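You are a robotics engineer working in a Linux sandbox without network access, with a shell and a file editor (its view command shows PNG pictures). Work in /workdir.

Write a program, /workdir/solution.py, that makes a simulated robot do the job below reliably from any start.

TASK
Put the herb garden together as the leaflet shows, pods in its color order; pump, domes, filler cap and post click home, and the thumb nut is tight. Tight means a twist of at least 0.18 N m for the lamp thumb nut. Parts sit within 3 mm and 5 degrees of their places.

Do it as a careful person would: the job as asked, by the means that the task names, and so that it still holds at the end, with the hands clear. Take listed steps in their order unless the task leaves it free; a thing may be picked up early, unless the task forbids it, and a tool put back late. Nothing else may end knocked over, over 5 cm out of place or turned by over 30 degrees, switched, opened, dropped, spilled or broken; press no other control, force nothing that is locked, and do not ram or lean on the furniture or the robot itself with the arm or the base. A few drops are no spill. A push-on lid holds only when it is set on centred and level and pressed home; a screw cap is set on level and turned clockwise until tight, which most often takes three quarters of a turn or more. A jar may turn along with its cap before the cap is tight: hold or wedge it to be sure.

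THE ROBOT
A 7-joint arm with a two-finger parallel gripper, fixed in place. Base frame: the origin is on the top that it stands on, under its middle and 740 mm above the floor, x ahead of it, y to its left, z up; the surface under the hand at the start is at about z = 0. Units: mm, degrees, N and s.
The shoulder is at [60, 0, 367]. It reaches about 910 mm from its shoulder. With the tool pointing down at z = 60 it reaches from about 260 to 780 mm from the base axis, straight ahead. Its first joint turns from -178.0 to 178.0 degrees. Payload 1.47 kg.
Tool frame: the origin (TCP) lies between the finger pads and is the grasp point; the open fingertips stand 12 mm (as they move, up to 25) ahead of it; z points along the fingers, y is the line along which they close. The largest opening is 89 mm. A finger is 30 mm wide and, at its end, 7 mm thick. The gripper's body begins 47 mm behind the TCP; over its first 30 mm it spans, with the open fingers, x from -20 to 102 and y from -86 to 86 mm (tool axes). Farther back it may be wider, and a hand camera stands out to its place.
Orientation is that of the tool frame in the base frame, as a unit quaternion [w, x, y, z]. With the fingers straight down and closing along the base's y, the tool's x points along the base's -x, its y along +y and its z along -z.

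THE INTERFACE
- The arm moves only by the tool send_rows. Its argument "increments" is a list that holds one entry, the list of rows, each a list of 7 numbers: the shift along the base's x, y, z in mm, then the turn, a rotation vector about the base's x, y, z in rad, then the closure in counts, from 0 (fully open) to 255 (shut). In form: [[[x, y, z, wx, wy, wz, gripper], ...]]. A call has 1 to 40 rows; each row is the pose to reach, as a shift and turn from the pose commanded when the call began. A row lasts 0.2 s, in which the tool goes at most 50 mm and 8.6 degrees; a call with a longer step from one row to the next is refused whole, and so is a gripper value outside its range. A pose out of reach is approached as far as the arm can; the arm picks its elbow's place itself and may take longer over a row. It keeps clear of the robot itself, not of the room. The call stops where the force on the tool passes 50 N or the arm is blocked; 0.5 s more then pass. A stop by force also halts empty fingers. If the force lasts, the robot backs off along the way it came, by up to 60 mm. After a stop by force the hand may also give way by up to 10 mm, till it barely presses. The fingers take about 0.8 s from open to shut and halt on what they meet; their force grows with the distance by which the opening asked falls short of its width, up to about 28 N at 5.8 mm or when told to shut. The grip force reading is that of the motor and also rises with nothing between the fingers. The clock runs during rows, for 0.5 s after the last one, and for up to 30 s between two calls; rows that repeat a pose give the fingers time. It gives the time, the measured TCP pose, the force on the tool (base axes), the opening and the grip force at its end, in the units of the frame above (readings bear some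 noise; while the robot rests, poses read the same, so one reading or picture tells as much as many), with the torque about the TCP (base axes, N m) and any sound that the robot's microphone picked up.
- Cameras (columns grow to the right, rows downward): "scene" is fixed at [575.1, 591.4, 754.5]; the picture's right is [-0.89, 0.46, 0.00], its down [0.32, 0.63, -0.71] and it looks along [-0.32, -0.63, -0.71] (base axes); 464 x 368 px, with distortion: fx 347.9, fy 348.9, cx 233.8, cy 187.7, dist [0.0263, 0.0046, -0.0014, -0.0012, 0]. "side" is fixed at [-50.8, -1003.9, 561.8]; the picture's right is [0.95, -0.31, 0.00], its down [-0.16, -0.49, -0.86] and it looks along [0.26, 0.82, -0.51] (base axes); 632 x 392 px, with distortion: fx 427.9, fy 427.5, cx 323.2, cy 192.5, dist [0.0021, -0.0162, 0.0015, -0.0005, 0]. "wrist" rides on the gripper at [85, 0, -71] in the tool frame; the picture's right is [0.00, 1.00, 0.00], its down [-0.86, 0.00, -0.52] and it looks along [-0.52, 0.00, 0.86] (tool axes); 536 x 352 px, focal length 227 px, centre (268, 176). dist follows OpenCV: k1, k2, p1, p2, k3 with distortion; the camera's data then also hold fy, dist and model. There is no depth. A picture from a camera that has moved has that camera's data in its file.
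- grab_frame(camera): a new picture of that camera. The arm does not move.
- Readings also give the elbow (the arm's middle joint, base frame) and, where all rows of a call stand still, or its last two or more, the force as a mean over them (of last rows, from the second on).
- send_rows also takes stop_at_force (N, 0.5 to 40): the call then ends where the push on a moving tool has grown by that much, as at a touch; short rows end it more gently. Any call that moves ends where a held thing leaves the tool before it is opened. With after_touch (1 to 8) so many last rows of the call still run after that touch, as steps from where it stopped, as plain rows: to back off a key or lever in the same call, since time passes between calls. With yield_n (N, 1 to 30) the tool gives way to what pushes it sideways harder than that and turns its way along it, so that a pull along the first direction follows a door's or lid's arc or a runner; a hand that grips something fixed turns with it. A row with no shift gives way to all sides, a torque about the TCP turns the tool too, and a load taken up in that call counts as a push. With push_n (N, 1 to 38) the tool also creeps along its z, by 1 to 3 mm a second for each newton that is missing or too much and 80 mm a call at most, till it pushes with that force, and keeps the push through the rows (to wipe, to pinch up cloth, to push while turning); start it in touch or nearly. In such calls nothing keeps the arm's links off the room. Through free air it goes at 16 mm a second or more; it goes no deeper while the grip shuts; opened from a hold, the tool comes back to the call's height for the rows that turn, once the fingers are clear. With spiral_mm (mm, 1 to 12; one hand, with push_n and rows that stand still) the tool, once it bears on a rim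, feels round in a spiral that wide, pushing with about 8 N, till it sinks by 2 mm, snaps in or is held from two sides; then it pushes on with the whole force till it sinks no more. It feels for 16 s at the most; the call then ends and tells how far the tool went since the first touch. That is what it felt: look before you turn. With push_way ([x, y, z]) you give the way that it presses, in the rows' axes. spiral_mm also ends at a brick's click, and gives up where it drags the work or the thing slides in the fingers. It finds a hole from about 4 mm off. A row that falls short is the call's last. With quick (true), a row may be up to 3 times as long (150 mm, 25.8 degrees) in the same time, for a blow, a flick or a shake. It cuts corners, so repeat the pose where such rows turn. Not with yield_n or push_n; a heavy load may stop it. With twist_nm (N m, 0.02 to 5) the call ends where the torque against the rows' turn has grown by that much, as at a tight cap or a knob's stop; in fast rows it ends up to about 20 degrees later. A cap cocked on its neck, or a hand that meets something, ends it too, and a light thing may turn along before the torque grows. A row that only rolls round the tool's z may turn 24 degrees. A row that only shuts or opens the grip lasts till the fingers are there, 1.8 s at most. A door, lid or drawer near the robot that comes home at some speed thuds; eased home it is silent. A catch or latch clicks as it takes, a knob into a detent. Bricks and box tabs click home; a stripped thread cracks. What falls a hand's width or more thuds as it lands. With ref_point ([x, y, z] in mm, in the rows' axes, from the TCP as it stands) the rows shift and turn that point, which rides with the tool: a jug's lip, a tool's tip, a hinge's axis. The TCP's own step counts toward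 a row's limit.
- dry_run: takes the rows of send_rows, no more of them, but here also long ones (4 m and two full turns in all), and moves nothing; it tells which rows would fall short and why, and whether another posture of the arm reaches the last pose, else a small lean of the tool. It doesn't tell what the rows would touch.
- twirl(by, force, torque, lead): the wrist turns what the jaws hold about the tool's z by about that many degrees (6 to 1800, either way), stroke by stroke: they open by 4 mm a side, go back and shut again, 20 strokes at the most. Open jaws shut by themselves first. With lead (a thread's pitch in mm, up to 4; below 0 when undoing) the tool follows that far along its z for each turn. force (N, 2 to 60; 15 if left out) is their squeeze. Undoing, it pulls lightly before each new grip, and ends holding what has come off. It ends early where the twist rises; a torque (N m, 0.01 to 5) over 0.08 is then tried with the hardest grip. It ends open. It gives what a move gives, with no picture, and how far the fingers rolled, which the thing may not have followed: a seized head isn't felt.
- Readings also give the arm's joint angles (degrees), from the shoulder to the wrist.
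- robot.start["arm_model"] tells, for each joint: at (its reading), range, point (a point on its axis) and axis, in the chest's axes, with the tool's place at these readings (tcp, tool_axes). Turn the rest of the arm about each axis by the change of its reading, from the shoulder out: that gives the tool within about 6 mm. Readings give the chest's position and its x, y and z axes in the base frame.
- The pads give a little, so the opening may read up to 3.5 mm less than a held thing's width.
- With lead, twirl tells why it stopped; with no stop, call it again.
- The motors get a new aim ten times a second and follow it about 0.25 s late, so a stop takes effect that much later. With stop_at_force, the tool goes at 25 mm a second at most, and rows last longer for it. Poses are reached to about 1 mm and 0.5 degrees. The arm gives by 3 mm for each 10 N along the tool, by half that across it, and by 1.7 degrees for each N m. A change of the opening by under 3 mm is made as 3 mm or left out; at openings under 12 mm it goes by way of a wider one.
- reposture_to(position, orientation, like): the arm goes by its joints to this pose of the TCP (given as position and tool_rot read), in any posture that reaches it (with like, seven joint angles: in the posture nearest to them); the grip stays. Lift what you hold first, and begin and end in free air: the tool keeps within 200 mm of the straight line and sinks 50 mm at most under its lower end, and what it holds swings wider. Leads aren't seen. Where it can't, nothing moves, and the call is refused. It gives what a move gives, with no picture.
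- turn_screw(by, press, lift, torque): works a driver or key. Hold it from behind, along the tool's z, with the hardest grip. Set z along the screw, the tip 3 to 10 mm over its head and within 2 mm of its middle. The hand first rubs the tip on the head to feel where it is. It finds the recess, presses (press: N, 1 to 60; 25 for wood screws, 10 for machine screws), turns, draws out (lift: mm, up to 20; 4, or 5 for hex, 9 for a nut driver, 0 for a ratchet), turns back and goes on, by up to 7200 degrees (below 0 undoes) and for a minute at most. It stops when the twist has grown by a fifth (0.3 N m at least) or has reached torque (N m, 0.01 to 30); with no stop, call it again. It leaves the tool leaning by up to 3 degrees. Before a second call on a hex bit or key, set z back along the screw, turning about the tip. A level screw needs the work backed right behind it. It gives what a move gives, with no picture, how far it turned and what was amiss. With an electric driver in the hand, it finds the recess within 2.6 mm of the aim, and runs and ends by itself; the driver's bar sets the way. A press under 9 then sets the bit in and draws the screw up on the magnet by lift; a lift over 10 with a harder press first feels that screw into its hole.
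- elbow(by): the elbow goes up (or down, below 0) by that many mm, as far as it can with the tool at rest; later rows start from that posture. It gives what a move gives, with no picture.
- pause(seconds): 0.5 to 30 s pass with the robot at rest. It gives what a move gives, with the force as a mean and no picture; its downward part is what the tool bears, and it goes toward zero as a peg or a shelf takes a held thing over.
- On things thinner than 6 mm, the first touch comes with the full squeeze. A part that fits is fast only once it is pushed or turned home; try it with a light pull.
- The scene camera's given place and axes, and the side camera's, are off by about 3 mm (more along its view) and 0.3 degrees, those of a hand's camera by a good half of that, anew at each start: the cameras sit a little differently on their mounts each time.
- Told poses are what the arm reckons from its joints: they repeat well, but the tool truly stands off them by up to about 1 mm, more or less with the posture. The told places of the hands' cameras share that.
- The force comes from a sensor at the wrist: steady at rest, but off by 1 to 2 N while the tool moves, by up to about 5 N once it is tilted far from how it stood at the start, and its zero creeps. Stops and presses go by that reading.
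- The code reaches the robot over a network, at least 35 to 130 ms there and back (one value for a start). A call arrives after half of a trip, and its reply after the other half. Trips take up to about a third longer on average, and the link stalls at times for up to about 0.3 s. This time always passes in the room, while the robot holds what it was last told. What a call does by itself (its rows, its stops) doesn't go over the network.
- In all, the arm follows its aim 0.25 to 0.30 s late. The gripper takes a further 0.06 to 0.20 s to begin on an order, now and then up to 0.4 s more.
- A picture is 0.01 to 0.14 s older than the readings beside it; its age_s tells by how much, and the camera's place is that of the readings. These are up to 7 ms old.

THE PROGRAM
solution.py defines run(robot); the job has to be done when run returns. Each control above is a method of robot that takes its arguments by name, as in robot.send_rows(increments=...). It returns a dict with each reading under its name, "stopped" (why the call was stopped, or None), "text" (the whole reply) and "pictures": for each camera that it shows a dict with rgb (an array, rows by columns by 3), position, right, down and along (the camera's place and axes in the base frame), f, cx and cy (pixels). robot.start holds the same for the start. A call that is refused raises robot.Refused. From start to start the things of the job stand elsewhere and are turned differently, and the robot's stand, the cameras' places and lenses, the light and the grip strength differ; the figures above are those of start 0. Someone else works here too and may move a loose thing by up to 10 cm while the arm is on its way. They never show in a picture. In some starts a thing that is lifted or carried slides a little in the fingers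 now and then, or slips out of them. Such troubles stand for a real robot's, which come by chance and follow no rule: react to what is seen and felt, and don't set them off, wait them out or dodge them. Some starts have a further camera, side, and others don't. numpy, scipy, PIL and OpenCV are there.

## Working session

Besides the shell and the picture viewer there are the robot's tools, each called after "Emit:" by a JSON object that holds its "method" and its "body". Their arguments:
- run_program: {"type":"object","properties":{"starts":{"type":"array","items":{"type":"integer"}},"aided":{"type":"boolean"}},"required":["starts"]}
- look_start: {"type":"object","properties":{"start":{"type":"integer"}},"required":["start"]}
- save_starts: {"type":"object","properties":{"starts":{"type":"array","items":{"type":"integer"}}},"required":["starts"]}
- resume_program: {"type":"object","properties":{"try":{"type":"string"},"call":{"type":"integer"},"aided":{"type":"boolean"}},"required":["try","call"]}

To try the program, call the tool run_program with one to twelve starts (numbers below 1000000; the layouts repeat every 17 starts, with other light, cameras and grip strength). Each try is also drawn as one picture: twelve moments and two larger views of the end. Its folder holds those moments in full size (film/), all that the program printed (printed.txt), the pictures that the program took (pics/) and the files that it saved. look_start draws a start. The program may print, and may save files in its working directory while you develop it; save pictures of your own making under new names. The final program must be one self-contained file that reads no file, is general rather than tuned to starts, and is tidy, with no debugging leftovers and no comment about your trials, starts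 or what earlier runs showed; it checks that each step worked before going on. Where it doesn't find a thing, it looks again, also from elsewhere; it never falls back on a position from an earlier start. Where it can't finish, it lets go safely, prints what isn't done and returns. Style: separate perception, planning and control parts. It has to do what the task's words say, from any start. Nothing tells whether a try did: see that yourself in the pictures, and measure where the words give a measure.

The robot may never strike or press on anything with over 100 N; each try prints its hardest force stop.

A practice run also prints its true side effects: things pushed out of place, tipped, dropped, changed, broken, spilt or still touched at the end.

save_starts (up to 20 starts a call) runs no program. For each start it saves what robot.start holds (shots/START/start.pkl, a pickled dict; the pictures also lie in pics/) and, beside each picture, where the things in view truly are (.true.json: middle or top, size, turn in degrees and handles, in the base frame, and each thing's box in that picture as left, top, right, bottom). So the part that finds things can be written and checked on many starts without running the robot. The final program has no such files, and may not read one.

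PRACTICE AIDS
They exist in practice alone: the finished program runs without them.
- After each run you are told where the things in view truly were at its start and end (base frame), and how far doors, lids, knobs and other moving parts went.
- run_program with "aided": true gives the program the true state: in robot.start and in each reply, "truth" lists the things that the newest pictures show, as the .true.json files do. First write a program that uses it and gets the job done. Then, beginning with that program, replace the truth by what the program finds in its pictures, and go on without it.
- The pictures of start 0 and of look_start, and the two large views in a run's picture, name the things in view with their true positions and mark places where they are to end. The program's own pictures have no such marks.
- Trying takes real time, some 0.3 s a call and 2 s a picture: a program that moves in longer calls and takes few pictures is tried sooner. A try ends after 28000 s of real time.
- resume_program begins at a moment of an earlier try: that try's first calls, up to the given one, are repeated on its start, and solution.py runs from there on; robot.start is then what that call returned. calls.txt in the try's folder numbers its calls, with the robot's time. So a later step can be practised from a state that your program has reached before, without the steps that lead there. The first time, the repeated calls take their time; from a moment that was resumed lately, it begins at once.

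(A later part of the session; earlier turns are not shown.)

```bash
cd /workdir && cat src/d_kin.py src/e_plan.py
```

```text
# =============================================================================
# 3. Planning
# =============================================================================

# ---- The arm ----------------------------------------------------------------

SHOULDER = np.array([60.0, 0.0, 367.0])
UPPER_ARM, ELBOW_OFFSET = 293.0, 52.5
FOREARM, FOREARM_OFFSET = 342.5, 77.5
WRIST_OFFSET, WRIST_TO_TCP = 76.0, 247.0

# The joint ranges that plans keep to, and how near to their ends a joint begins to strain.
JOINT_LOW = np.array([-170.0, -100, -100, 42, -120, -8, -165])
JOINT_HIGH = np.array([170.0, 110, 100, 179.5, 120, 165, 165])
JOINT_EASE = np.array([20.0, 20, 30, 25, 40, 20, 35])


def dot(a, b):
    return (a * b).sum(axis=-1)


def tool_pose(place, yaw, tilt=0.0):
    """The tool pointing down with its camera looking along the yaw; a tilt swings the fingers that way."""
    return pose(place, turn("z", yaw) @ turn("y", 180 - tilt))


def forward(joints):
    """Frames of the upper arm, forearm, wrist and tool for seven joint angles."""
    q = joints
    upper = pose(SHOULDER, turn("z", q[0]) @ turn("y", q[1]) @ turn("z", q[2]))
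    fore = upper @ pose((ELBOW_OFFSET, 0, UPPER_ARM), turn("y", q[3] - 180) @ turn("x", 180))
    wrist = fore @ pose((FOREARM_OFFSET, 0, FOREARM), turn("z", q[4]) @ turn("y", -q[5]))
    return upper, fore, wrist, wrist @ pose((WRIST_OFFSET, 0, WRIST_TO_TCP), turn("z", q[6]))


def postures(tool):
    """Elbow-up ways to reach a tool pose: joint angles, swivels and elbow places, by the roll of the last joint."""
    tool_x, tool_y, tool_z = tool[:3, :3].T
    roll = np.radians(np.arange(-165.0, 166.0, 3.0))[:, None]
    offset = np.cos(roll) * tool_x - np.sin(roll) * tool_y
    hinge = -np.sin(roll) * tool_x - np.cos(roll) * tool_y
    reach = tool[:3, 3] - WRIST_TO_TCP * tool_z - WRIST_OFFSET * offset - SHOULDER
    length = np.linalg.norm(reach, axis=1)
    line = reach / length[:, None]
    by_sine = UPPER_ARM * FOREARM_OFFSET + ELBOW_OFFSET * FOREARM
    by_cosine = UPPER_ARM * FOREARM - ELBOW_OFFSET * FOREARM_OFFSET
    squares = UPPER_ARM ** 2 + ELBOW_OFFSET ** 2 + FOREARM ** 2 + FOREARM_OFFSET ** 2
    cosine = (squares - length ** 2) / (2 * np.hypot(by_sine, by_cosine))
    bend = np.arccos(np.clip(cosine, -1, 1)) - np.arctan2(by_sine, by_cosine)
    s, c = np.sin(bend), np.cos(bend)
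    a = (UPPER_ARM + FOREARM_OFFSET * s - FOREARM * c) / length
    b = (ELBOW_OFFSET + FOREARM_OFFSET * c + FOREARM * s) / length
    top = unit(UP - line[:, 2:] * line)
    side = np.cross(line, top)
    share = np.hypot(dot(top, hinge), dot(side, hinge))
    needed = (s * b - c * a) * dot(line, hinge) / ((c * b + s * a) * np.maximum(share, 1e-9))
    middle, spread = np.arctan2(dot(side, hinge), dot(top, hinge)), np.arccos(np.clip(needed, -1, 1))
    one, other = wrap(middle + spread, 2 * np.pi), wrap(middle - spread, 2 * np.pi)
    swivel = np.where(np.abs(one) < np.abs(other), one, other)
    out = np.cos(swivel)[:, None] * top + np.sin(swivel)[:, None] * side
    upper, across = a[:, None] * line + b[:, None] * out, b[:, None] * line - a[:, None] * out
    fore, fore_across = s[:, None] * across - c[:, None] * upper, c[:, None] * across + s[:, None] * upper
    sign = np.where(dot(upper[:, :2], across[:, :2]) >= 0, 1.0, -1.0)
    q1 = np.arctan2(sign * upper[:, 1], sign * upper[:, 0])
    q2 = sign * np.arccos(np.clip(upper[:, 2], -1, 1))
    pitch_axis = np.c_[-np.sin(q1), np.cos(q1), 0 * q1]
    q3 = np.arctan2(dot(across, pitch_axis), dot(across, np.cross(pitch_axis, upper)))
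    q6 = np.arctan2(dot(offset, fore), fore @ tool_z)
    rolled = np.cos(q6)[:, None] * offset - np.sin(q6)[:, None] * tool_z
    q5 = np.arctan2(dot(rolled, np.cross(fore, fore_across)), dot(rolled, fore_across))
    joints = np.degrees(np.c_[q1, q2, q3, np.pi - bend, q5, q6, roll])
    real = (np.abs(cosine) < 1) & (np.abs(needed) < 1)
    return joints[real], np.degrees(swivel[real]), (SHOULDER + UPPER_ARM * upper + ELBOW_OFFSET * across)[real]


def squeeze(room, ease):
    """Cost of having little room: 0 with as much as the ease, 1 with none, infinite with less."""
    return np.where(room < 0, np.inf, np.maximum(1 - room / ease, 0) ** 2)


def easiest_posture(tool):
    """Strain and joint angles of the easiest way to reach a tool pose; the strain is infinite out of reach."""
    joints, swivels, elbows = postures(tool)
    if not len(joints):
        return np.inf, None
    to_elbow, to_pole = (elbows - SHOULDER)[:, :2], POLE - SHOULDER[:2]
    nearest = np.clip(to_elbow @ to_pole / np.maximum(dot(to_elbow, to_elbow), 1), 0, 1)[:, None] * to_elbow
    strains = squeeze(np.minimum(joints - JOINT_LOW, JOINT_HIGH - joints), JOINT_EASE).sum(axis=1)
    strains += 1.5 * squeeze(np.linalg.norm(nearest - to_pole, axis=1) - 105, 60) + (swivels / 35) ** 2
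    strains += (joints[:, 2] / 170) ** 2 + (joints[:, 4] / 140) ** 2
    strains[np.abs(swivels) > 55] = np.inf
    return strains.min(), joints[strains.argmin()]


def drifts(tool, joints):
    """A posture at a tool pose, and the furthest ones into which the arm may drift from it with its elbow all but
    still. They lie far from it where the wrist is nearly straight."""
    others, swivels, _ = postures(tool)
    rolls = np.abs(others[:, 6] - joints[6])
    ends = others[(rolls < 46) & (np.abs(swivels - swivels[rolls.argmin()]) < 6)][[0, -1]]
    return [joints, *(end for end in ends if abs(end[6] - joints[6]) > 7)]


def arm_balls(joints):
    """Middles and radii of balls that cover the arm from the elbow to the gripper."""
    _, fore, wrist, _ = forward(joints)
    middles = np.vstack([carry(fore, [(0, 0, 0), (77, 0, 110), (77, 0, 190), (77, 0, 270)]),
                         carry(wrist, [(0, 0, 0), (76, 0, 0), (76, 0, 55)])])
    return middles, np.array([60, 48, 48, 48, 54, 50, 44])


# ---- Keeping clear ----------------------------------------------------------

def gap(a, b, limit):
    """Distance between two things, as far as it is below the limit; below 0 where they overlap."""
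    if np.linalg.norm(a.middle - b.middle) > a.kind.radius + b.kind.radius + limit:
        return limit
    for one, other in ((a, b), (b, a)):
        if one.kind.radius < 400:
            points = carry(inverse(other.pose) @ one.pose, one.kind.skin)
            points = points[((points > other.kind.low - limit) & (points < other.kind.high + limit)).all(axis=1)]
            if len(points):
                limit = max(min(limit, other.kind.shape.distance(points).min()), -3.0)
    return limit


class Hand:
    """The gripper at some opening, and the kind that it holds at some pose in the tool's frame."""

    def __init__(self, opening, kind=None, in_hand=None):
        self.opening, self.kind, self.in_hand = opening, kind, in_hand

    def gaps(self, tool, things, limit):
        """How far the gripper (first row) and what it holds (second row) are from each of the things."""
        bodies = [Thing(gripper_kind(round(self.opening)), tool)]
        if self.kind:
            bodies.append(Thing(self.kind, tool @ self.in_hand))
        return np.array([[gap(body, thing, limit) for thing in things] for body in bodies])


def arm_gap(joints, things, limit=45.0):
    """Distance of the arm, in one posture or any of several, from the things, as far as it is below the limit."""
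    middles, radii = map(np.concatenate, zip(*map(arm_balls, np.atleast_2d(joints))))
    for thing in things:
        points = carry(inverse(thing.pose), middles)
        beyond = np.maximum(thing.kind.low - points, points - thing.kind.high).max(axis=1)
        if (beyond - radii).min() < limit:
            limit = min(limit, (thing.kind.shape.distance(points) - radii).min())
    return limit


def strain_at(tool, opening, things, touching=()):
    """How awkward a pose is for the arm and the empty gripper; it may come very near to what it is touching."""
    strain, joints = easiest_posture(tool)
    if np.isfinite(strain):
        gaps = Hand(opening).gaps(tool, things, 16)[0]
        touched = np.array([thing in touching for thing in things])
        strain += squeeze(gaps[touched] - 0.3, 1e-6).sum() + 2 * squeeze(gaps[~touched] - 3, 13).sum()
    if np.isfinite(strain):
        strain += squeeze(arm_gap(drifts(tool, joints), things) - 5, 35)
    return float(strain)


def between(start, goal, step, degrees=7.0):
    """Poses along the straight way from one pose to another, without the first."""
    shift, spin = goal[:3, 3] - start[:3, 3], rotvec(goal[:3, :3] @ start[:3, :3].T)
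    count = int(max(np.linalg.norm(shift) / step, np.degrees(np.linalg.norm(spin)) / degrees)) + 1
    return [pose(start[:3, 3] + share * shift, cv2.Rodrigues(share * spin)[0] @ start[:3, :3])
            for share in np.arange(1, count + 1) / count]


def leaves_freely(corners, hand, things):
    """Whether a way that begins among things comes no nearer to any of them than it must."""
    first = hand.gaps(corners[0], things, 5)
    needed = np.where(first < -2, -np.inf, np.minimum(first - 0.8, 4))
    for start, goal in zip(corners, corners[1:]):
        strain, joints = easiest_posture(goal)
        if not np.isfinite(strain) or arm_gap(drifts(goal, joints), things) < 5:
            return False
        if any((hand.gaps(tool, things, 5) < needed).any() for tool in between(start, goal, 12)):
            return False
    return True


def way_out(tool, height, hand, things):
    """Corners of a way from a pose among things up into free air: straight up, or else first aside."""
    ways = [[height * UP], [-height * tool[:3, 2] / max(-tool[2, 2], 0.6)]]
    for lift, heading in itertools.product((14, 32), range(0, 360, 45)):
        aside = 40 * turn("z", heading)[:, 0]
        ways.append([lift * UP, lift * UP + aside, height * UP + aside])
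    return first_free([[shifted(tool, offset) for offset in way] for way in ways], tool, hand, things)


def first_free(ways, tool, hand, things):
    """The first of some ways that leads freely from a pose into free air; None if none does."""
    return next((way for way in ways
                 if hand.gaps(way[-1], things, 10).min() > 6 and leaves_freely([tool, *way], hand, things)), None)


def way_from_under(part, things, height):
    """Poses that lead a part out from under something that overhangs it; none if it can be lifted straight up."""
    things = [thing for thing in things if thing.kind is not TABLE and gap(part, thing, 160) < 160]

    def pose_of(cell):
        x, y, z, spin = np.multiply(cell, (14, 14, 12.5, 5))
        return pose(part.pose[:3, 3] + (x, y, z), turn("z", spin) @ part.pose[:3, :3])

    @functools.lru_cache(maxsize=None)
    def room(cell):
        moved = Thing(part.kind, pose_of(cell))
        return min((gap(moved, thing, 16) for thing in things), default=16)

    top = int(height / 12.5)
    if min(room((0, 0, z, 0)) for z in range(1, top + 1)) > min(3, room((0, 0, 0, 0)) - 0.8):
        return []
    moves = [move for move in itertools.product((-1, 0, 1), repeat=4) if np.abs(move).sum() == 1]
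    queue, seen = [(0, 0, [(0, 0, 1, 0)])], set()
    while queue and len(seen) < 6000:
        cells = heapq.heappop(queue)[-1]
        if cells[-1][2] == top:
            return [pose_of(np.add(a, b) / 2) for a, b in zip([cells[0], *cells], [*cells, cells[-1]])]
        for cell in {tuple(np.add(cells[-1], move).tolist()) for move in moves} - seen:
            seen.add(cell)
            if cell[2] > 0 and room(cell) > 4:
                heapq.heappush(queue, (-int(min(room(cell), 13)), len(cells) - 2 * cell[2], [*cells, cell]))
    return []


# ---- Routes through free air ------------------------------------------------

HIGH_UP = 320.0     # a height at which the open hand is over everything


def to_polar(tool, roll):
    """A tool pose as bearing, range, height, twist and two leans about the arm's base; the twist lies near the roll."""
    x, y, z = tool[:3, 3] - SHOULDER * (1, 1, 0)
    bearing = np.degrees(np.arctan2(y, x))
    local = turn("z", -bearing) @ tool[:3, :3]
    lean = unit(np.cross(-UP, local[:, 2])) * np.arccos(np.clip(-local[2, 2], -1, 1))
    level = cv2.Rodrigues(-lean)[0] @ local
    twist = roll + wrap(-np.degrees(np.arctan2(level[1, 0], level[0, 0])) - roll)
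    return np.array([bearing, np.hypot(x, y), z, twist, *np.degrees(lean[:2])])


def from_polar(polar):
    bearing, radius, z, twist, *lean = polar
    local = nudge((radius, 0, z, *lean, 0)) @ tool_pose((0, 0, 0), 180 - twist)
    return upright(SHOULDER[0], SHOULDER[1], 0, bearing) @ local


def posture_near(polar):
    """Joint angles for a polar pose, moved in or out as little as is needed to reach it with ease."""
    for shift in (0, -25, 25, -50, 50, -90, 90, -140):
        strain, joints = easiest_posture(from_polar(polar + (0, shift, 0, 0, 0, 0)))
        if strain < 1.5:
            return joints
    return None


def joint_line(start, goal):
    """Postures along the straight way between two, without the first."""
    levers = np.array([600, 600, 300, 400, 200, 200, 200])
    count = int(np.linalg.norm(np.radians(goal - start) * levers) / 25) + 1
    return [start + (goal - start) * k / count for k in range(1, count + 1)]


def detours(first, last):
    """Polar poses to pass between two ends, ever higher and wider round the arm's column."""
    low = min(first[2], last[2])
    options = itertools.product(range(0, int(max(540 - low, 1)), 40), (0, 70, 150), (None, 0, 1))
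    for climb, bulge, turning in sorted(options, key=lambda o: o[0] + o[1] + 60 * (o[2] is not None)):
        above = [np.r_[end[:2], max(end[2], low + climb), end[3:]] for end in (first, last)]
        out = [np.r_[end[0], max(end[1], min(end[1] + bulge, 480)), end[2:]] for end in above]
        across = list(out)
        if turning is not None:
            across.insert(1, np.r_[out[turning][:3], out[1 - turning][3:]])
        corners = [first, above[0], *across, above[1], last]
        vias = [a + (b - a) * share for a, b in zip(corners, corners[1:]) if np.abs(b - a).max() > 8
                for share in span(0, 1, 75 / max(abs(b[0] - a[0]), 1))[1:]]
        yield vias[:-1]


def route(joints, goal, hand, things):
    """Postures that lead through free air to a tool pose, as low as is safe; None if there are none."""
    strain, final = easiest_posture(goal)
    if not np.isfinite(strain):
        return None
    start = forward(joints)[3]
    ends = [(tool[:3, 3], hand.gaps(tool, things, 25).min(), arm_gap(angles, things))
            for tool, angles in ((start, joints), (goal, final))]

    def shortfall(stations, worst):
        """By how much a route falls short of the room that it should have; gives up beyond the worst."""
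        passed = [angles for a, b in zip([joints, *stations], stations) for angles in joint_line(a, b)]
        short = 0.0
        for angles in passed[3::4] + passed[1::4] + passed[::2]:
            tool = forward(angles)[3]
            wanted = min(22, *(room - 1.5 + 0.15 * np.linalg.norm(tool[:3, 3] - place) for place, room, _ in ends))
            room = hand.gaps(tool, things, 25).min()
            if room < min(wanted, 5) or arm_gap(angles, things) < min(8, ends[0][2] - 2, ends[1][2] - 2):
                return np.inf
            short = max(short, wanted - room)
            if short >= worst:
                break
        return short

    best, worst = None, np.inf
    for number, vias in enumerate(detours(to_polar(start, joints[6]), to_polar(goal, final[6]))):
        stations = [*map(posture_near, vias), final]
        short = shortfall(stations, worst) if all(angles is not None for angles in stations) else np.inf
        if short < worst:
            best, worst = stations, short
        if worst <= max(0, number - 30) / 6:
            break
    return best


def way_to_ease(joints, hand, things):
    """Tool poses that lead high up and well out from the column, where an arm that has wound itself up eases."""
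    first = to_polar(forward(joints)[3], joints[6])
    for bearing in first[0] + np.array([0, -30, 30, -60, 60]):
        corners = [first, *(np.array([bearing, 470, HIGH_UP, share * first[3], 0, 0]) for share in (1, 0.3))]
        tools = [from_polar(a + (b - a) * share) for a, b in zip(corners, corners[1:]) for share in span(0, 1, 0.05)[1:]]
        if all(hand.gaps(tool, things, 10).min() > 8 for tool in tools):
            return tools
    return []


# ---- Grips ------------------------------------------------------------------

FULL_OPENING = 88.0
LIFT = 85.0         # how high a part is lifted before it travels

# Where a part that would hide its seat from the camera waits instead, from the place over the seat.
PEEKS = {DECK: ((0, 70, 15), (0, -85, 15)), LAMP: ((45, 0, 5), (-45, 0, 5))}


class Grip:
    """A way to hold a kind: the tool's pose in the kind's frame, the width between the jaws, and its drawback."""

    def __init__(self, frame, width, drawback):
        self.frame, self.width, self.drawback = frame, width, drawback
        self.wide, self.loose = min(width + 16, FULL_OPENING), width + 8


@functools.lru_cache(maxsize=None)
def grips_of(kind, tilts, spares=False):
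    """Grips on a kind's bands with the tool tilted about its closing line."""
    grips = []
    for (heading, width, x, y, low, high), tilt in itertools.product([*kind.bands, *kind.spares * spares], tilts):
        half, tip, steep = (high - low) / 2, fingertip(width), abs(tilt) > 40
        band = np.c_[np.full(21, x), np.full(21, y), np.linspace(low, high, 21)]
        depths = np.arange(max(half, 12 * steep), -half, -2.5)[:5]
        for side, depth in itertools.product((0, -7, 7) if tilt else (0,), depths):
            frame = tool_pose(band[10], heading, tilt) @ pose((-side, 0, depth - tip))
            on_pad = carry(inverse(frame), band)
            share = np.mean((np.abs(on_pad[:, 0]) < 13) & (on_pad[:, 2] < tip + 0.1))
            jaws = Thing(gripper_kind(width + 2), frame)
            if 2 * half * share >= 5 and gap(jaws, Thing(kind, np.eye(4)), 2) > 0.5:
                grips.append(Grip(frame, width, 2.5 * (1 - share) ** 2 + abs(side) / 40 + steep * max(7 - depth, 0) / 8))
    return grips + end_grips(kind) * spares


def end_grips(kind):
    """Grips from end to end on a short round kind, for when it has rolled up against something."""
    length, grips = round(kind.high[2] - kind.low[2]), []
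    for heading, side, depth in itertools.product((0, 180), (0, -7, 7), (7, 2)) if kind.period == 0 and length < 70 else ():
        frame = pose(kind.middle, turn("x", 90)) @ tool_pose((0, 0, 0), heading) @ pose((side, 0, depth - fingertip(length)))
        grips.append(Grip(frame, length, 2 + abs(side) / 20 + (7 - depth) / 10))
    return grips


def slant_cost(tool):
    """Cost of the tool's slant; infinite if it is too flat or its jaws don't close on a nearly level line."""
    slant, cant = 180 - lean_of(tool), abs(tool[2, 1])
    return 0.2 * (slant > 3) + (slant / 42) ** 2 + 15 * cant ** 2 if slant < 63 and cant < 0.27 else np.inf


def least_slant(frame, kind, hold):
    """The least slant cost of a tool pose (hold) in the frame of a kind."""
    return min(slant_cost(frame @ spin @ hold) for spin in kind.spins)


class Stop:
    """A tool pose among things, as one of a thing's like poses gives it, with the ways in and out."""

    def __init__(self, strain, spin, tool):
        self.strain, self.spin, self.tool = strain, spin, tool
        self.way_out = self.way_in = None

    def strain_of_ways(self):
        return 0.6 * max(easiest_posture(way[-1])[0] for way in (self.way_in, self.way_out))


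def stops_at(scene, frame, kind, hold, openings, touching, bound=np.inf):
    """Stops for a tool pose (hold) in the frame of a kind, turned in all ways that leave it the same; best first."""
    stops = []
    for spin in kind.spins:
        tool = frame @ spin @ hold
        cost = slant_cost(tool) + 2.5 * sum(close(tool, shunned, 40) for shunned in scene.shunned)
        strain = easiest_posture(tool)[0] if cost < bound else np.inf
        for opening in openings:
            if cost + strain < bound:
                strain = max(strain, strain_at(tool, opening, scene.things, touching))
        if cost + strain < bound:
            stops.append(Stop(cost + strain, spin, tool))
    return sorted(stops, key=lambda stop: stop.strain)


def plan_pick(scene, part, grip, escape=(), bound=np.inf):
    """The best stop for taking a part, which the scene leaves out, with a grip; None if there is none."""
    others, load = scene.things, Hand(grip.width, part.kind, inverse(grip.frame))
    touching = [thing for thing in others if gap(part, thing, 4) < 3]
    for stop in stops_at(scene, part.pose, part.kind, grip.frame, (grip.wide, grip.width), touching, bound)[:4]:
        if escape:
            stop.way_out = first_free([[frame @ stop.spin @ grip.frame for frame in escape]], stop.tool, load, others)
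        else:
            stop.way_out = way_out(stop.tool, LIFT, load, others)
        stop.way_in = stop.way_out and way_out(stop.tool, 65, Hand(grip.wide), [*others, part])
        if stop.way_in:
            stop.strain += 0.3 * (len(stop.way_in) - 1) + stop.strain_of_ways()
            return stop
    return None


def plan_put(scene, kind, grip, target, bound=np.inf):
    """The best stop for setting a held kind down at a target; None if there is none."""
    things, load = scene.things, Hand(grip.width, kind, inverse(grip.frame))
    untouched = [thing for thing in things if thing not in target.touching]
    for stop in stops_at(scene, target.pose, kind, grip.frame, (grip.loose, grip.width), target.touching, bound)[:4]:
        over = raised(stop.tool, target.hover)
        ways = [[over, shifted(over, target.pose[:3, :3] @ aside)] for aside in PEEKS.get(kind, ())] + [[over]]
        stop.way_in = next((way for way in ways if leaves_freely([stop.tool, *way], load, untouched)), None)
        if stop.way_in:
            stop.way_out = way_out(stop.tool, 72, Hand(grip.loose), [*things, Thing(kind, target.pose)])
            if stop.way_out:
                stop.strain += stop.strain_of_ways()
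                return stop
    return None


class Target:
    """A pose at which to set a part down, what it touches there, and how high it hovers first."""

    def __init__(self, frame, touching, hover, is_seat):
        self.pose, self.touching, self.hover, self.is_seat = frame, touching, hover, is_seat


class Transfer:
    """How to bring a part to a target in one grip."""

    def __init__(self, part, grip, pick, target, put):
        self.part, self.grip, self.pick, self.target = part, grip, pick, target
        self.strain = grip.drawback + pick.strain + put.strain


def plan_transfer(scene, part, grips, targets, bound=np.inf):
    """The least awkward transfer of a part to one of the targets, if one is under the bound."""
    if not targets:
        return None
    best, scene = None, scene.without(part)
    escape = way_from_under(part, scene.things, LIFT + 45)
    floors = [[least_slant(frame, part.kind, grip.frame) for frame in (part.pose, targets[0].pose)] for grip in grips]
    for grip, (picking, putting) in sorted(zip(grips, floors), key=lambda pair: pair[0].drawback + sum(pair[1])):
        if grip.drawback + picking + putting >= bound:
            break
        pick = plan_pick(scene, part, grip, escape, bound - grip.drawback - putting)
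        for target in targets if pick else ():
            put = plan_put(scene, part.kind, grip, target, bound - grip.drawback - pick.strain)
            if put and grip.drawback + pick.strain + put.strain < bound:
                best = Transfer(part, grip, pick, target, put)
                bound = best.strain - 0.15
    return best


# ---- Views ------------------------------------------------------------------

CAMERA_PLACE = np.array([85.0, 0.0, -71.0])
CLEAR_SIGHT = unit(np.array([-0.3, 0.0, 0.95]))     # a line of sight that passes the fingers, in the tool's frame
LOOK_DOWN = -21.0                                   # the tilt at which that line is about plumb


def viewing_pose(point, distance, yaw, tilt):
    """The tool pose from which the camera sees a point at a distance."""
    return tool_pose(point, yaw, tilt) @ pose(-CAMERA_PLACE - distance * CLEAR_SIGHT)


def survey_ring(radius, height, bearings, side):
    """Tool poses that look down on a circle round the arm, with the camera turned to one side."""
    return [viewing_pose(SHOULDER * (1, 1, 0) + radius * turn("z", bearing)[:, 0], height, bearing + side, LOOK_DOWN)
            for bearing in bearings]


def plan_view(point, distance, things, yaws, tilts, subject=()):
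    """The easiest pose from which a point is in clear sight; None if there is none."""
    best, bound = None, np.inf
    for extra, tilt, yaw in itertools.product((0, 50, 110), tilts, yaws):
        drawback = extra / 100 + abs(tilt - tilts[0]) / 40
        tool = viewing_pose(point, distance + extra, yaw, tilt)
        strain, joints = easiest_posture(tool)
        if strain + drawback >= bound or arm_gap(joints, things) < 20:
            continue
        hidden = any(thing.hides(np.array([point]), carry(tool, CAMERA_PLACE), 6)[0]
                     for thing in things if thing not in subject and thing.distance(np.array([point]))[0] > 8)
        if strain + drawback + 2 * hidden < bound and Hand(FULL_OPENING).gaps(tool, things, 30).min() > 25:
            best, bound = tool, strain + drawback + 2 * hidden
    return best
```

```bash
cd /workdir && cat x_debug.py && cat t77.py && sed -n 85,98p runs/035_start68/calls.txt | cut -c1-300; ls runs/035_start68 | head
```

```text
import pickle,time as _t
_log=open('log.txt','w',buffering=1); _T0=_t.time(); _N=[0,0.0]
def note(*a):
    with np.printoptions(precision=1,suppress=True,linewidth=200): _print('[%4.0f %4.0f]'%(_N[1],_t.time()-_T0),*a,file=_log)
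_print=print
def print(*a,**k):
    _print(*a,**k)
    if 'file' not in k: note('PRINT',*a)
def _wrap(owner,name,after=None,before=None):
    f=getattr(owner,name) if owner else globals()[name]
    def g(*a,**k):
        b=before(*a,**k) if before else None
        r=f(*a,**k)
        try:
            if after: after(r,b,*a,**k)
        except Exception as e: note('LOGERR',name,repr(e))
        return r
    setattr(owner,name,g) if owner else globals().__setitem__(name,g)
_TRUTH=[None]; _LAST=[None]; _FS=[]
def _rd(self,reply):
    _N[1]=reply['time']; _LAST[0]=reply; _FS.append(np.round(reply['force']).astype(int).tolist())
    if reply.get('heard') or (reply.get('stopped') and 'as was asked' not in reply['stopped']): note('   reply',reply.get('heard'),reply.get('stopped'),'w',reply['gripper_width'],np.round(reply['joint angles']) if 'blocked' in str(reply.get('stopped')) else '')
_wrap(Arm,'_read',before=_rd)
_TR=[]
def _pic(r,b,self): _N[0]+=1; _TR.append(('pic',_N[0],self.tool,self.opening,[(t.kind.name,t.pose) for t in (_J[0].scene.things if _J[0].scene else [])],_J[0].load and (_J[0].load.kind.name,_J[0].load.in_hand),self.mount.error,self.mount.balance,_TRUTH[0])); pickle.dump(_TR,open('trace.pkl','wb'))
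def _picture(self):
    r=self.robot.grab_frame(camera='wrist'); _TRUTH[0]=r.get('truth'); return r['pictures']['wrist'],self.tool,self.opening
Arm.picture=_picture
_wrap(Arm,'picture',_pic)
_J=[None]
_wrap(Job,'__init__',lambda r,b,self,robot:_J.__setitem__(0,self))
def _st(self): return 'z%.1f F%s w%.1f %s'%(self.tool[2,3],np.round(self.force),self.opening,(self.stopped or '')[16:34])
_wrap(Arm,'feel',lambda r,b,self,goal,*a,**k:note('  feel',r,'off',np.round(self.tool[:3,3]-goal[:3,3],1),_st(self)))
_wrap(Arm,'lean_on',lambda r,b,self,f,*a,**k:note('  push',f,k,'moved',np.round(self.tool[:3,3]-b,1),_st(self)),lambda self,*a,**k:self.tool[:3,3].copy())
_wrap(Arm,'grasp',lambda r,b,self,*a:note('  grasp',_st(self)))
_wrap(Arm,'twirl',lambda r,b,self,*a:note('  twirl',_st(self),np.round(self.joints),_LAST[0].get('fingers rolled'),_LAST[0].get('torque')))
_wrap(Arm,'swing',lambda r,b,self,j:np.abs(self.joints-j).max()>6 and note('  swing off',np.round(self.joints-j)))
def _sa(r,b,scene,thing,views,*a): note('  sight pic',_N[0],thing.kind.name,'m%.2f s%.2f n%d'%(r.match,r.fit.support,r.fit.count),'d',np.round(r.thing.middle-thing.middle,1)[:2],'%.1f'%wrap(yaw_of(r.thing.pose)-yaw_of(thing.pose)))
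_wrap(None,'sight_again',_sa)
_AL=[None]
_wrap(None,'align',lambda r,b,things,*a:len(_AL)<2 and _AL.append(r))
def _mb(sc,base,*a): del _AL[1:]; return (sc.built[0].pose,base.pose)
_wrap(None,'measure_garden',lambda r,b,sc,base,p,*a:note('  garden pic',_N[0],r,'s%.2f n%d'%(_AL[1].support,_AL[1].count),'tank',np.round(carry(sc.built[0].pose@inverse(b[0]),p)-p,1)[:2],'%.1f'%wrap(yaw_of(sc.built[0].pose)-yaw_of(b[0])),'base',np.round(carry(base.pose@inverse(b[1]),p)-p,1)[:2]),_mb)
def _fo(r,b,self,views):
    v=views[0]; d=v.tool@self.in_hand; e=v.tool@self.gripped
    note('  slide',np.round(d[:3,3]-e[:3,3],1),np.round(np.degrees(rotvec(d[:3,:3]@e[:3,:3].T)),1),'s%.2f n%d'%(_AL[-1].support,_AL[-1].count) if _AL[-1] else '')
_wrap(Load,'follow',_fo,lambda *a:_AL.__delitem__(slice(1,None)))
_wrap(None,'plan_step',lambda r,b,sc,step,parts:parts and note('plan',step.name,r and ('%.1f tilt %d at'%(r.strain,round(180-lean_of(r.grip.frame))),np.round(r.part.middle[:2]).tolist(),'' if r.target.is_seat else 'stage lean %d'%lean_of(r.target.pose),'lean %d'%lean_of(r.part.pose))))
def _sv(r,b,self):
    sc=self.scene; note('survey',_N[0],'pics lack',[k.name for k in sc.lacking()],[s.name for s in self.steps[6:10]],'mount',np.round(self.arm.mount.error,2).tolist())
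    pickle.dump((sc.outline,[(t.kind.name,t.pose) for t in sc.things if t.kind in KIT]),open('scene.pkl','wb'))
_wrap(Job,'survey',_sv)
_wrap(Job,'press',before=lambda self,step:note(' press',step.name))
_wrap(Job,'look_for',lambda r,b,self,k:note(' looked; lack',[k.name for k in self.scene.lacking()]),lambda self,k:note(' look_for',k.name,self.lost_at))
_wrap(Arm,'bear_down',lambda r,b,self,f,*a:note('  bear',f,'k%.1f'%stiffness_at(self.tool),'moved',np.round(self.tool[:3,3]-b,1),str(_FS).replace(' ','')),lambda self,*a:(_FS.clear(),self.tool[:3,3].copy())[1])
_wrap(None,'find_again',lambda r,b,sc,g,*a:note('  find_again',g[0].kind.name,r,np.round(g[0].middle-b,1)),lambda sc,g,*a:g[0].middle)
def _ga(r,b,self,c,rad,n):
    for s in r[:3]: note('   cand pic',_N[0],len(self.clues),'views',s.thing.kind.name,'m%.2f s%.2f'%(s.match,s.fit.support),np.round(s.thing.middle),'lean %d'%lean_of(s.thing.pose))
    _SK.append((_N[0],len(self.clues),self.kind.name,c,rad,[(s.match,s.fit.support,s.thing.pose) for s in r])); pickle.dump(_SK,open('seek.pkl','wb'))
_SK=[]
_wrap(Seeker,'sightings',_ga)
_wrap(Job,'touch_top',lambda r,b,self,step,*a:note('  top %.1f'%r,step.fast))
class _Robot:
    def __init__(s,r): s.r=r
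    def __getattr__(s,n):
        f=getattr(s.r,n)
        if n!='reposture_to': return f
        def g(**k):
            try: return f(**k)
            except s.r.Refused as e: note('   refused',str(e)[:160],np.round(_J[0].arm.joints),np.round(k['like'])); raise
        return g
_run=run
def run(robot):
    import traceback
    try: _run(_Robot(robot))
    except Exception: note('CRASH',traceback.format_exc()); _print('CRASH')
exec(open('/workdir/pd.py').read())
T=Tr('035_start68'); sc=scene_at(T,23); pump=[t for t in sc.loose if t.kind is PUMP][0]; sc.loose.remove(pump); sc.built.append(pump)
st=leaflet_steps(sc.built[0],POD_COLOURS)[0]; st.part=pump
s=plan_touch(sc,st); print(s.strain,s.tool,180-lean_of(s.tool),yaw_of(s.tool))
for h in (55,22,10,0,-5): print(h,easiest_posture(raised(s.tool,h)))
j,sw,_=postures(s.tool); print(np.c_[j,sw][np.abs(sw)<30])
print(T.tr[22][2],T.tr[23][2])
85 176.0 s send_rows
86 176.8 s send_rows
87 178.7 s send_rows
88 180.5 s send_rows
89 180.5 s grab_frame
90 182.7 s reposture_to
91 184.1 s send_rows
92 185.4 s send_rows
93 191.6 s send_rows
94 192.7 s send_rows
95 194.3 s send_rows
96 198.3 s send_rows
97 201.4 s reposture_to
98 201.5 s grab_frame
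calls.txt
film
film.png
log.txt
pics
printed.txt
scene.pkl
seek.pkl
solution.py
trace.pkl
```

```bash
cd /workdir && sed -n 1,30p runs/035_start68/log.txt | cut -c1-260; cat runs/035_start68/printed.txt | head -30; OMP_NUM_THREADS=1 timeout 200 python3 t77.py
```

```text
[  37  166] survey 14 pics lack [] ['green pod', 'purple pod', 'yellow pod', 'red pod'] mount [1.09, 1.92, 4.38, -0.19, -0.02, -0.07]
[  37  221] plan pump ('1.2 tilt 12 at', [100.0, -230.0], 'stage lean 0', 'lean 0')
[  73  238]   sight pic 15 pump m0.56 s0.71 n60 d [ 0.5 -0.3] -0.0
[  83  244]   feel True off [ 0.2  0.2 -0.1] z38.8 F[-0.  0. -0.] w52.2 
[  84  245]   grasp z38.8 F[-0.  0. -0.] w35.9 
[  96  257]   slide [-0.1 -0.5  0.5] [ 0.1 -0.2  0. ] s0.82 n70
[ 101  261]   feel True off [ 0.2  0.7 -0.3] z58.0 F[ 0.  0. -0.] w35.9 
[ 105  265]   feel False off [-0.4  0.   8.8] z39.1 F[0. 0. 1.] w35.9 : the force on the
[ 108  288] plan pump ('3.0 tilt 12 at', [-30.0, 390.0], '', 'lean 0')
[ 132  299]   sight pic 19 pump m0.54 s0.70 n62 d [-1.2 -0.2] 0.3
[ 137  301]   feel True off [ 0.9  0.3 -0.5] z40.9 F[-0. -0. -0.] w68.1 
[ 140  303]   grasp z41.2 F[-0. -0.  0.] w52.2 
[ 150  312]   slide [ 0.1 -0.8  0.1] [ 0.1 -0.1  0. ] s0.59 n78
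[ 150  312]   garden pic 22 True s0.56 n212 tank [ 0.7 -0. ] 0.0 base [ 0.7 -0. ]
[ 168  327]   feel True off [ 0.5  0.3 -0.2] z62.9 F[ 0.  1. -0.] w52.2 
[ 174  332]   feel False off [ 0.7 -0.4  4.3] z53.4 F[0. 0. 0.] w52.2 : the force on the
[ 177  335]   bear 22.0 k15.0 moved [-0.7 -0.1  0.2] [[0,0,1],[-1,1,10],[0,2,20],[2,-1,0]]
[ 180  338]   garden pic 23 True s0.45 n128 tank [ 0.1 -0.1] 0.0 base [ 0.1 -0.1]
[ 180  338]   sight pic 23 pump m0.98 s0.55 n52 d [-1.1  0. ] -0.2
[ 180  338]  press pump
[ 192  345]    reply snap stopped in row 27: the force on the tool passed its limit at 150 N (the readings are from after the stop); the commanded pose is now the measured one w 13.7 
[ 193  346]   feel False off [ 0.8 -1.   5.7] z66.7 F[-0. -0.  2.] w13.7 : the force on the
[ 193  346]   bear 40.0 k15.3 moved [0. 0. 0.] []
[ 194  347]   top 0.7 True
[ 194  350] plan deck ('2.2 tilt 22 at', [314.0, 165.0], '', 'lean 0')
[ 201  354]   sight pic 24 deck m0.75 s0.67 n137 d [0.1 0.2] -0.1
[ 209  359]   feel True off [-0.1  0.8  0.2] z44.6 F[1. 1. 0.] w27.8 
[ 212  360]   grasp z44.5 F[1. 1. 0.] w11.8 
[ 216  364]   swing off [-21.  -0.  21.   0.   0.   0.  -0.]
[ 219  368]   slide [ 0.  -0.1 -0.6] [0.  0.2 0.2] s0.74 n201
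dome 4: the part does not click and stands 8.1 mm above its seat
post: the part stops 35 mm above its seat
The herb garden is put together.
1.111067967582733 [[  1.    0.1  -0.  229.3]
 [  0.1  -1.    0.  -94.1]
 [ -0.   -0.   -1.   66. ]
 [  0.    0.    0.    1. ]] 1.2074182791366184e-06 5.876466480180117
55 (np.float64(2.432386824691387), array([  9.6, -41.1, -64.5, 179.5, -63.9,  41.3,   3. ]))
22 (np.float64(1.3784723554319198), array([  8.1, -12.9, -58.7, 179.4, -56.6,  13.2,   0. ]))
10 (np.float64(1.4032992743766046), array([ 10.6,  -3.6, -58. , 179.4, -50.3,   4. ,  -3. ]))
0 (np.float64(1.1110679675827315), array([-102.5,    8.3,   49. ,  173.5,  -80.7,    6.3,   21. ]))
-5 (np.float64(1.0783351371196552), array([-81.8,   9. ,  28.6, 171.8, -86.4,   4.3,  27. ]))
[[ -43.4   15.3   27.2  157.5  141.5  -11.2 -165.     7.1]
 [ -44.5   15.3   28.9  158.   139.1  -11.3 -162.     7.5]
 [ -45.7   15.3   30.7  158.4  136.7  -11.3 -159.     7.9]
 [ -46.9   15.3   32.6  159.   134.2  -11.5 -156.     8.4]
 [ -48.2   15.3   34.5  159.5  131.8  -11.6 -153.     8.8]
 [ -49.6   15.4   36.4  160.   129.3  -11.7 -150.     9.3]
 [ -51.1   15.4   38.4  160.6  126.8  -11.9 -147.     9.8]
 [ -52.7   15.5   40.5  161.2  124.3  -12.1 -144.    10.3]
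 [ -54.4   15.6   42.6  161.8  121.7  -12.4 -141.    10.8]
 [ -56.2   15.8   44.9  162.4  119.1  -12.7 -138.    11.4]
 [ -58.2   16.    47.2  163.1  116.4  -13.1 -135.    12. ]
 [ -60.4   16.3   49.7  163.7  113.7  -13.6 -132.    12.8]
 [ -62.9   16.8   52.4  164.4  110.9  -14.2 -129.    13.7]
 [ -65.7   17.5   55.4  165.1  107.9  -15.1 -126.    14.8]
 [ -68.9   18.6   58.6  165.8  104.9  -16.3 -123.    16.3]
 [ -72.8   20.3   62.3  166.5  101.5  -18.2 -120.    18.5]
 [ -77.8   23.5   66.7  167.2   97.6  -21.7 -117.    22.3]
 [  58.    12.2  -61.4  173.    84.4   10.7  -93.   -11.3]
 [  38.8    7.3  -43.9  173.7   79.3    5.2  -90.    -5.3]
 [  21.3    5.5  -27.4  174.5   75.1    2.6  -87.    -2.7]
 [   5.9    4.6  -12.9  175.1   71.2    1.1  -84.    -1.1]
 [  -7.     4.2   -0.9  175.8   67.3    0.1  -81.    -0.1]
 [ -17.5    3.9    8.8  176.5   63.4   -0.7  -78.     0.6]
 [ -26.1    3.6   16.5  177.1   59.5   -1.2  -75.     1.1]
 [ -33.2    3.4   22.6  177.7   55.5   -1.6  -72.     1.4]
 [ -39.1    3.3   27.5  178.3   51.5   -1.9  -69.     1.6]
 [ -44.2    3.1   31.5  178.9   47.4   -2.2  -66.     1.7]
 [ -48.5    2.8   34.6  179.4   43.2   -2.4  -63.     1.7]
 [ -52.2    2.6   36.9  179.9   38.9   -2.5  -60.     1.7]
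 [ -55.1    2.4   38.4  180.3   34.5   -2.6  -57.     1.6]
 [ -57.2    2.2   39.1  180.7   30.    -2.7  -54.     1.5]
 [ -58.3    1.9   38.6  181.    25.4   -2.8  -51.     1.3]
 [ -58.1    1.7   36.7  181.3   20.8   -2.8  -48.     1.1]
 [ -56.     1.5   32.9  181.5   16.1   -2.9  -45.     0.9]
 [ -51.4    1.3   26.5  181.7   11.3   -2.9  -42.     0.6]
 [ -43.6    1.1   17.   181.8    6.5   -2.9  -39.     0.4]
 [ -33.1    1.1    4.7  181.9    1.7   -2.9  -36.     0.1]
 [ -21.7    1.1   -8.6  181.9   -3.1   -2.9  -33.    -0.2]
 [ -11.9    1.2  -20.2  181.8   -8.    -2.9  -30.    -0.4]
 [  -5.1    1.3  -28.8  181.7  -12.7   -2.9  -27.    -0.7]
 [  -1.3    1.5  -34.3  181.5  -17.5   -2.9  -24.    -0.9]
 [   0.2    1.8  -37.5  181.2  -22.2   -2.8  -21.    -1.2]
 [  -0.     2.   -38.9  180.9  -26.8   -2.8  -18.    -1.4]
 [  -1.5    2.2  -39.   180.6  -31.3   -2.7  -15.    -1.5]
 [  -3.9    2.5  -38.1  180.2  -35.8   -2.6  -12.    -1.6]
 [  -7.     2.7  -36.3  179.7  -40.2   -2.5   -9.    -1.7]
 [ -10.8    2.9  -33.7  179.2  -44.4   -2.3   -6.    -1.7]
 [ -15.4    3.1  -30.4  178.7  -48.6   -2.1   -3.    -1.7]
 [ -20.7    3.3  -26.2  178.1  -52.7   -1.8    0.    -1.6]
 [ -27.     3.5  -20.9  177.5  -56.7   -1.5    3.    -1.3]
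 [ -34.5    3.7  -14.3  176.9  -60.7   -1.1    6.    -1. ]
 [ -43.6    3.9   -6.1  176.3  -64.6   -0.5    9.    -0.4]
 [ -54.8    4.3    4.2  175.6  -68.4    0.3   12.     0.3]
 [ -68.4    4.8   17.   174.9  -72.3    1.5   15.     1.5]
 [ -84.5    5.9   32.2  174.2  -76.3    3.2   18.     3.3]
 [-102.5    8.3   49.   173.5  -80.7    6.3   21.     6.6]
 [-123.4   16.1   67.4  172.8  -86.8   14.9   24.    15.6]
 [  25.    29.1  -70.9  167.7  -93.8  -27.4   45.   -28.5]
 [  17.9   22.3  -65.3  167.   -98.9  -20.4   48.   -20.9]
 [  13.4   19.6  -61.1  166.3 -102.6  -17.6   51.   -17.7]
 [   9.7   18.2  -57.6  165.6 -105.8  -15.9   54.   -15.8]
 [   6.6   17.3  -54.5  164.9 -108.8  -14.8   57.   -14.4]
 [   4.    16.7  -51.6  164.2 -111.7  -14.    60.   -13.4]
 [   1.6   16.2  -49.   163.5 -114.5  -13.4   63.   -12.5]
 [  -0.6   15.9  -46.5  162.9 -117.2  -12.9   66.   -11.8]
 [  -2.5   15.7  -44.2  162.2 -119.9  -12.6   69.   -11.2]
 [  -4.3   15.6  -42.   161.6 -122.5  -12.3   72.   -10.6]
 [  -6.    15.5  -39.8  161.  -125.   -12.    75.   -10.1]
 [  -7.5   15.4  -37.8  160.4 -127.6  -11.8   78.    -9.6]
 [  -8.9   15.4  -35.8  159.9 -130.1  -11.7   81.    -9.1]
 [ -10.3   15.3  -33.9  159.3 -132.5  -11.5   84.    -8.7]
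 [ -11.6   15.3  -32.   158.8 -135.   -11.4   87.    -8.3]
 [ -12.8   15.3  -30.2  158.3 -137.4  -11.3   90.    -7.8]
 [ -14.    15.3  -28.4  157.8 -139.8  -11.2   93.    -7.4]
 [ -15.1   15.3  -26.6  157.4 -142.2  -11.2   96.    -7. ]
 [ -16.1   15.4  -24.9  156.9 -144.6  -11.1   99.    -6.6]
 [ -17.1   15.4  -23.2  156.5 -146.9  -11.   102.    -6.1]
 [ -18.1   15.4  -21.5  156.1 -149.3  -11.   105.    -5.7]
 [ -19.    15.4  -19.8  155.8 -151.6  -11.   108.    -5.3]
 [ -19.9   15.5  -18.2  155.4 -154.   -10.9  111.    -4.9]
 [ -20.8   15.5  -16.5  155.1 -156.3  -10.9  114.    -4.5]
 [ -21.7   15.5  -14.9  154.8 -158.6  -10.9  117.    -4. ]
 [ -22.5   15.6  -13.3  154.6 -160.9  -10.8  120.    -3.6]
 [ -23.4   15.6  -11.7  154.4 -163.2  -10.8  123.    -3.2]
 [ -24.2   15.6  -10.1  154.2 -165.5  -10.8  126.    -2.7]
 [ -25.    15.6   -8.5  154.  -167.8  -10.8  129.    -2.3]
 [ -25.7   15.6   -6.9  153.9 -170.1  -10.8  132.    -1.9]
 [ -26.5   15.6   -5.3  153.7 -172.4  -10.8  135.    -1.5]
 [ -27.3   15.6   -3.7  153.7 -174.6  -10.8  138.    -1. ]
 [ -28.    15.7   -2.1  153.6 -176.9  -10.8  141.    -0.6]
 [ -28.8   15.7   -0.6  153.6 -179.2  -10.8  144.    -0.2]
 [ -29.6   15.7    1.   153.6  178.5  -10.8  147.     0.3]
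 [ -30.3   15.7    2.6  153.6  176.2  -10.8  150.     0.7]
 [ -31.1   15.6    4.2  153.7  174.   -10.8  153.     1.2]
 [ -31.9   15.6    5.8  153.8  171.7  -10.8  156.     1.6]
 [ -32.6   15.6    7.4  153.9  169.4  -10.8  159.     2. ]
 [ -33.4   15.6    8.9  154.   167.1  -10.8  162.     2.4]
 [ -34.2   15.6   10.5  154.2  164.8  -10.8  165.     2.9]]
[[  1.    0.1  -0.2 232.6]
 [  0.1  -1.   -0.  -93.4]
 [ -0.2  -0.   -1.  177.7]
 [  0.    0.    0.    1. ]] [[  1.    0.1  -0.2 232.6]
 [  0.1  -1.   -0.  -93.1]
 [ -0.2  -0.   -1.  125.2]
 [  0.    0.    0.    1. ]]
```

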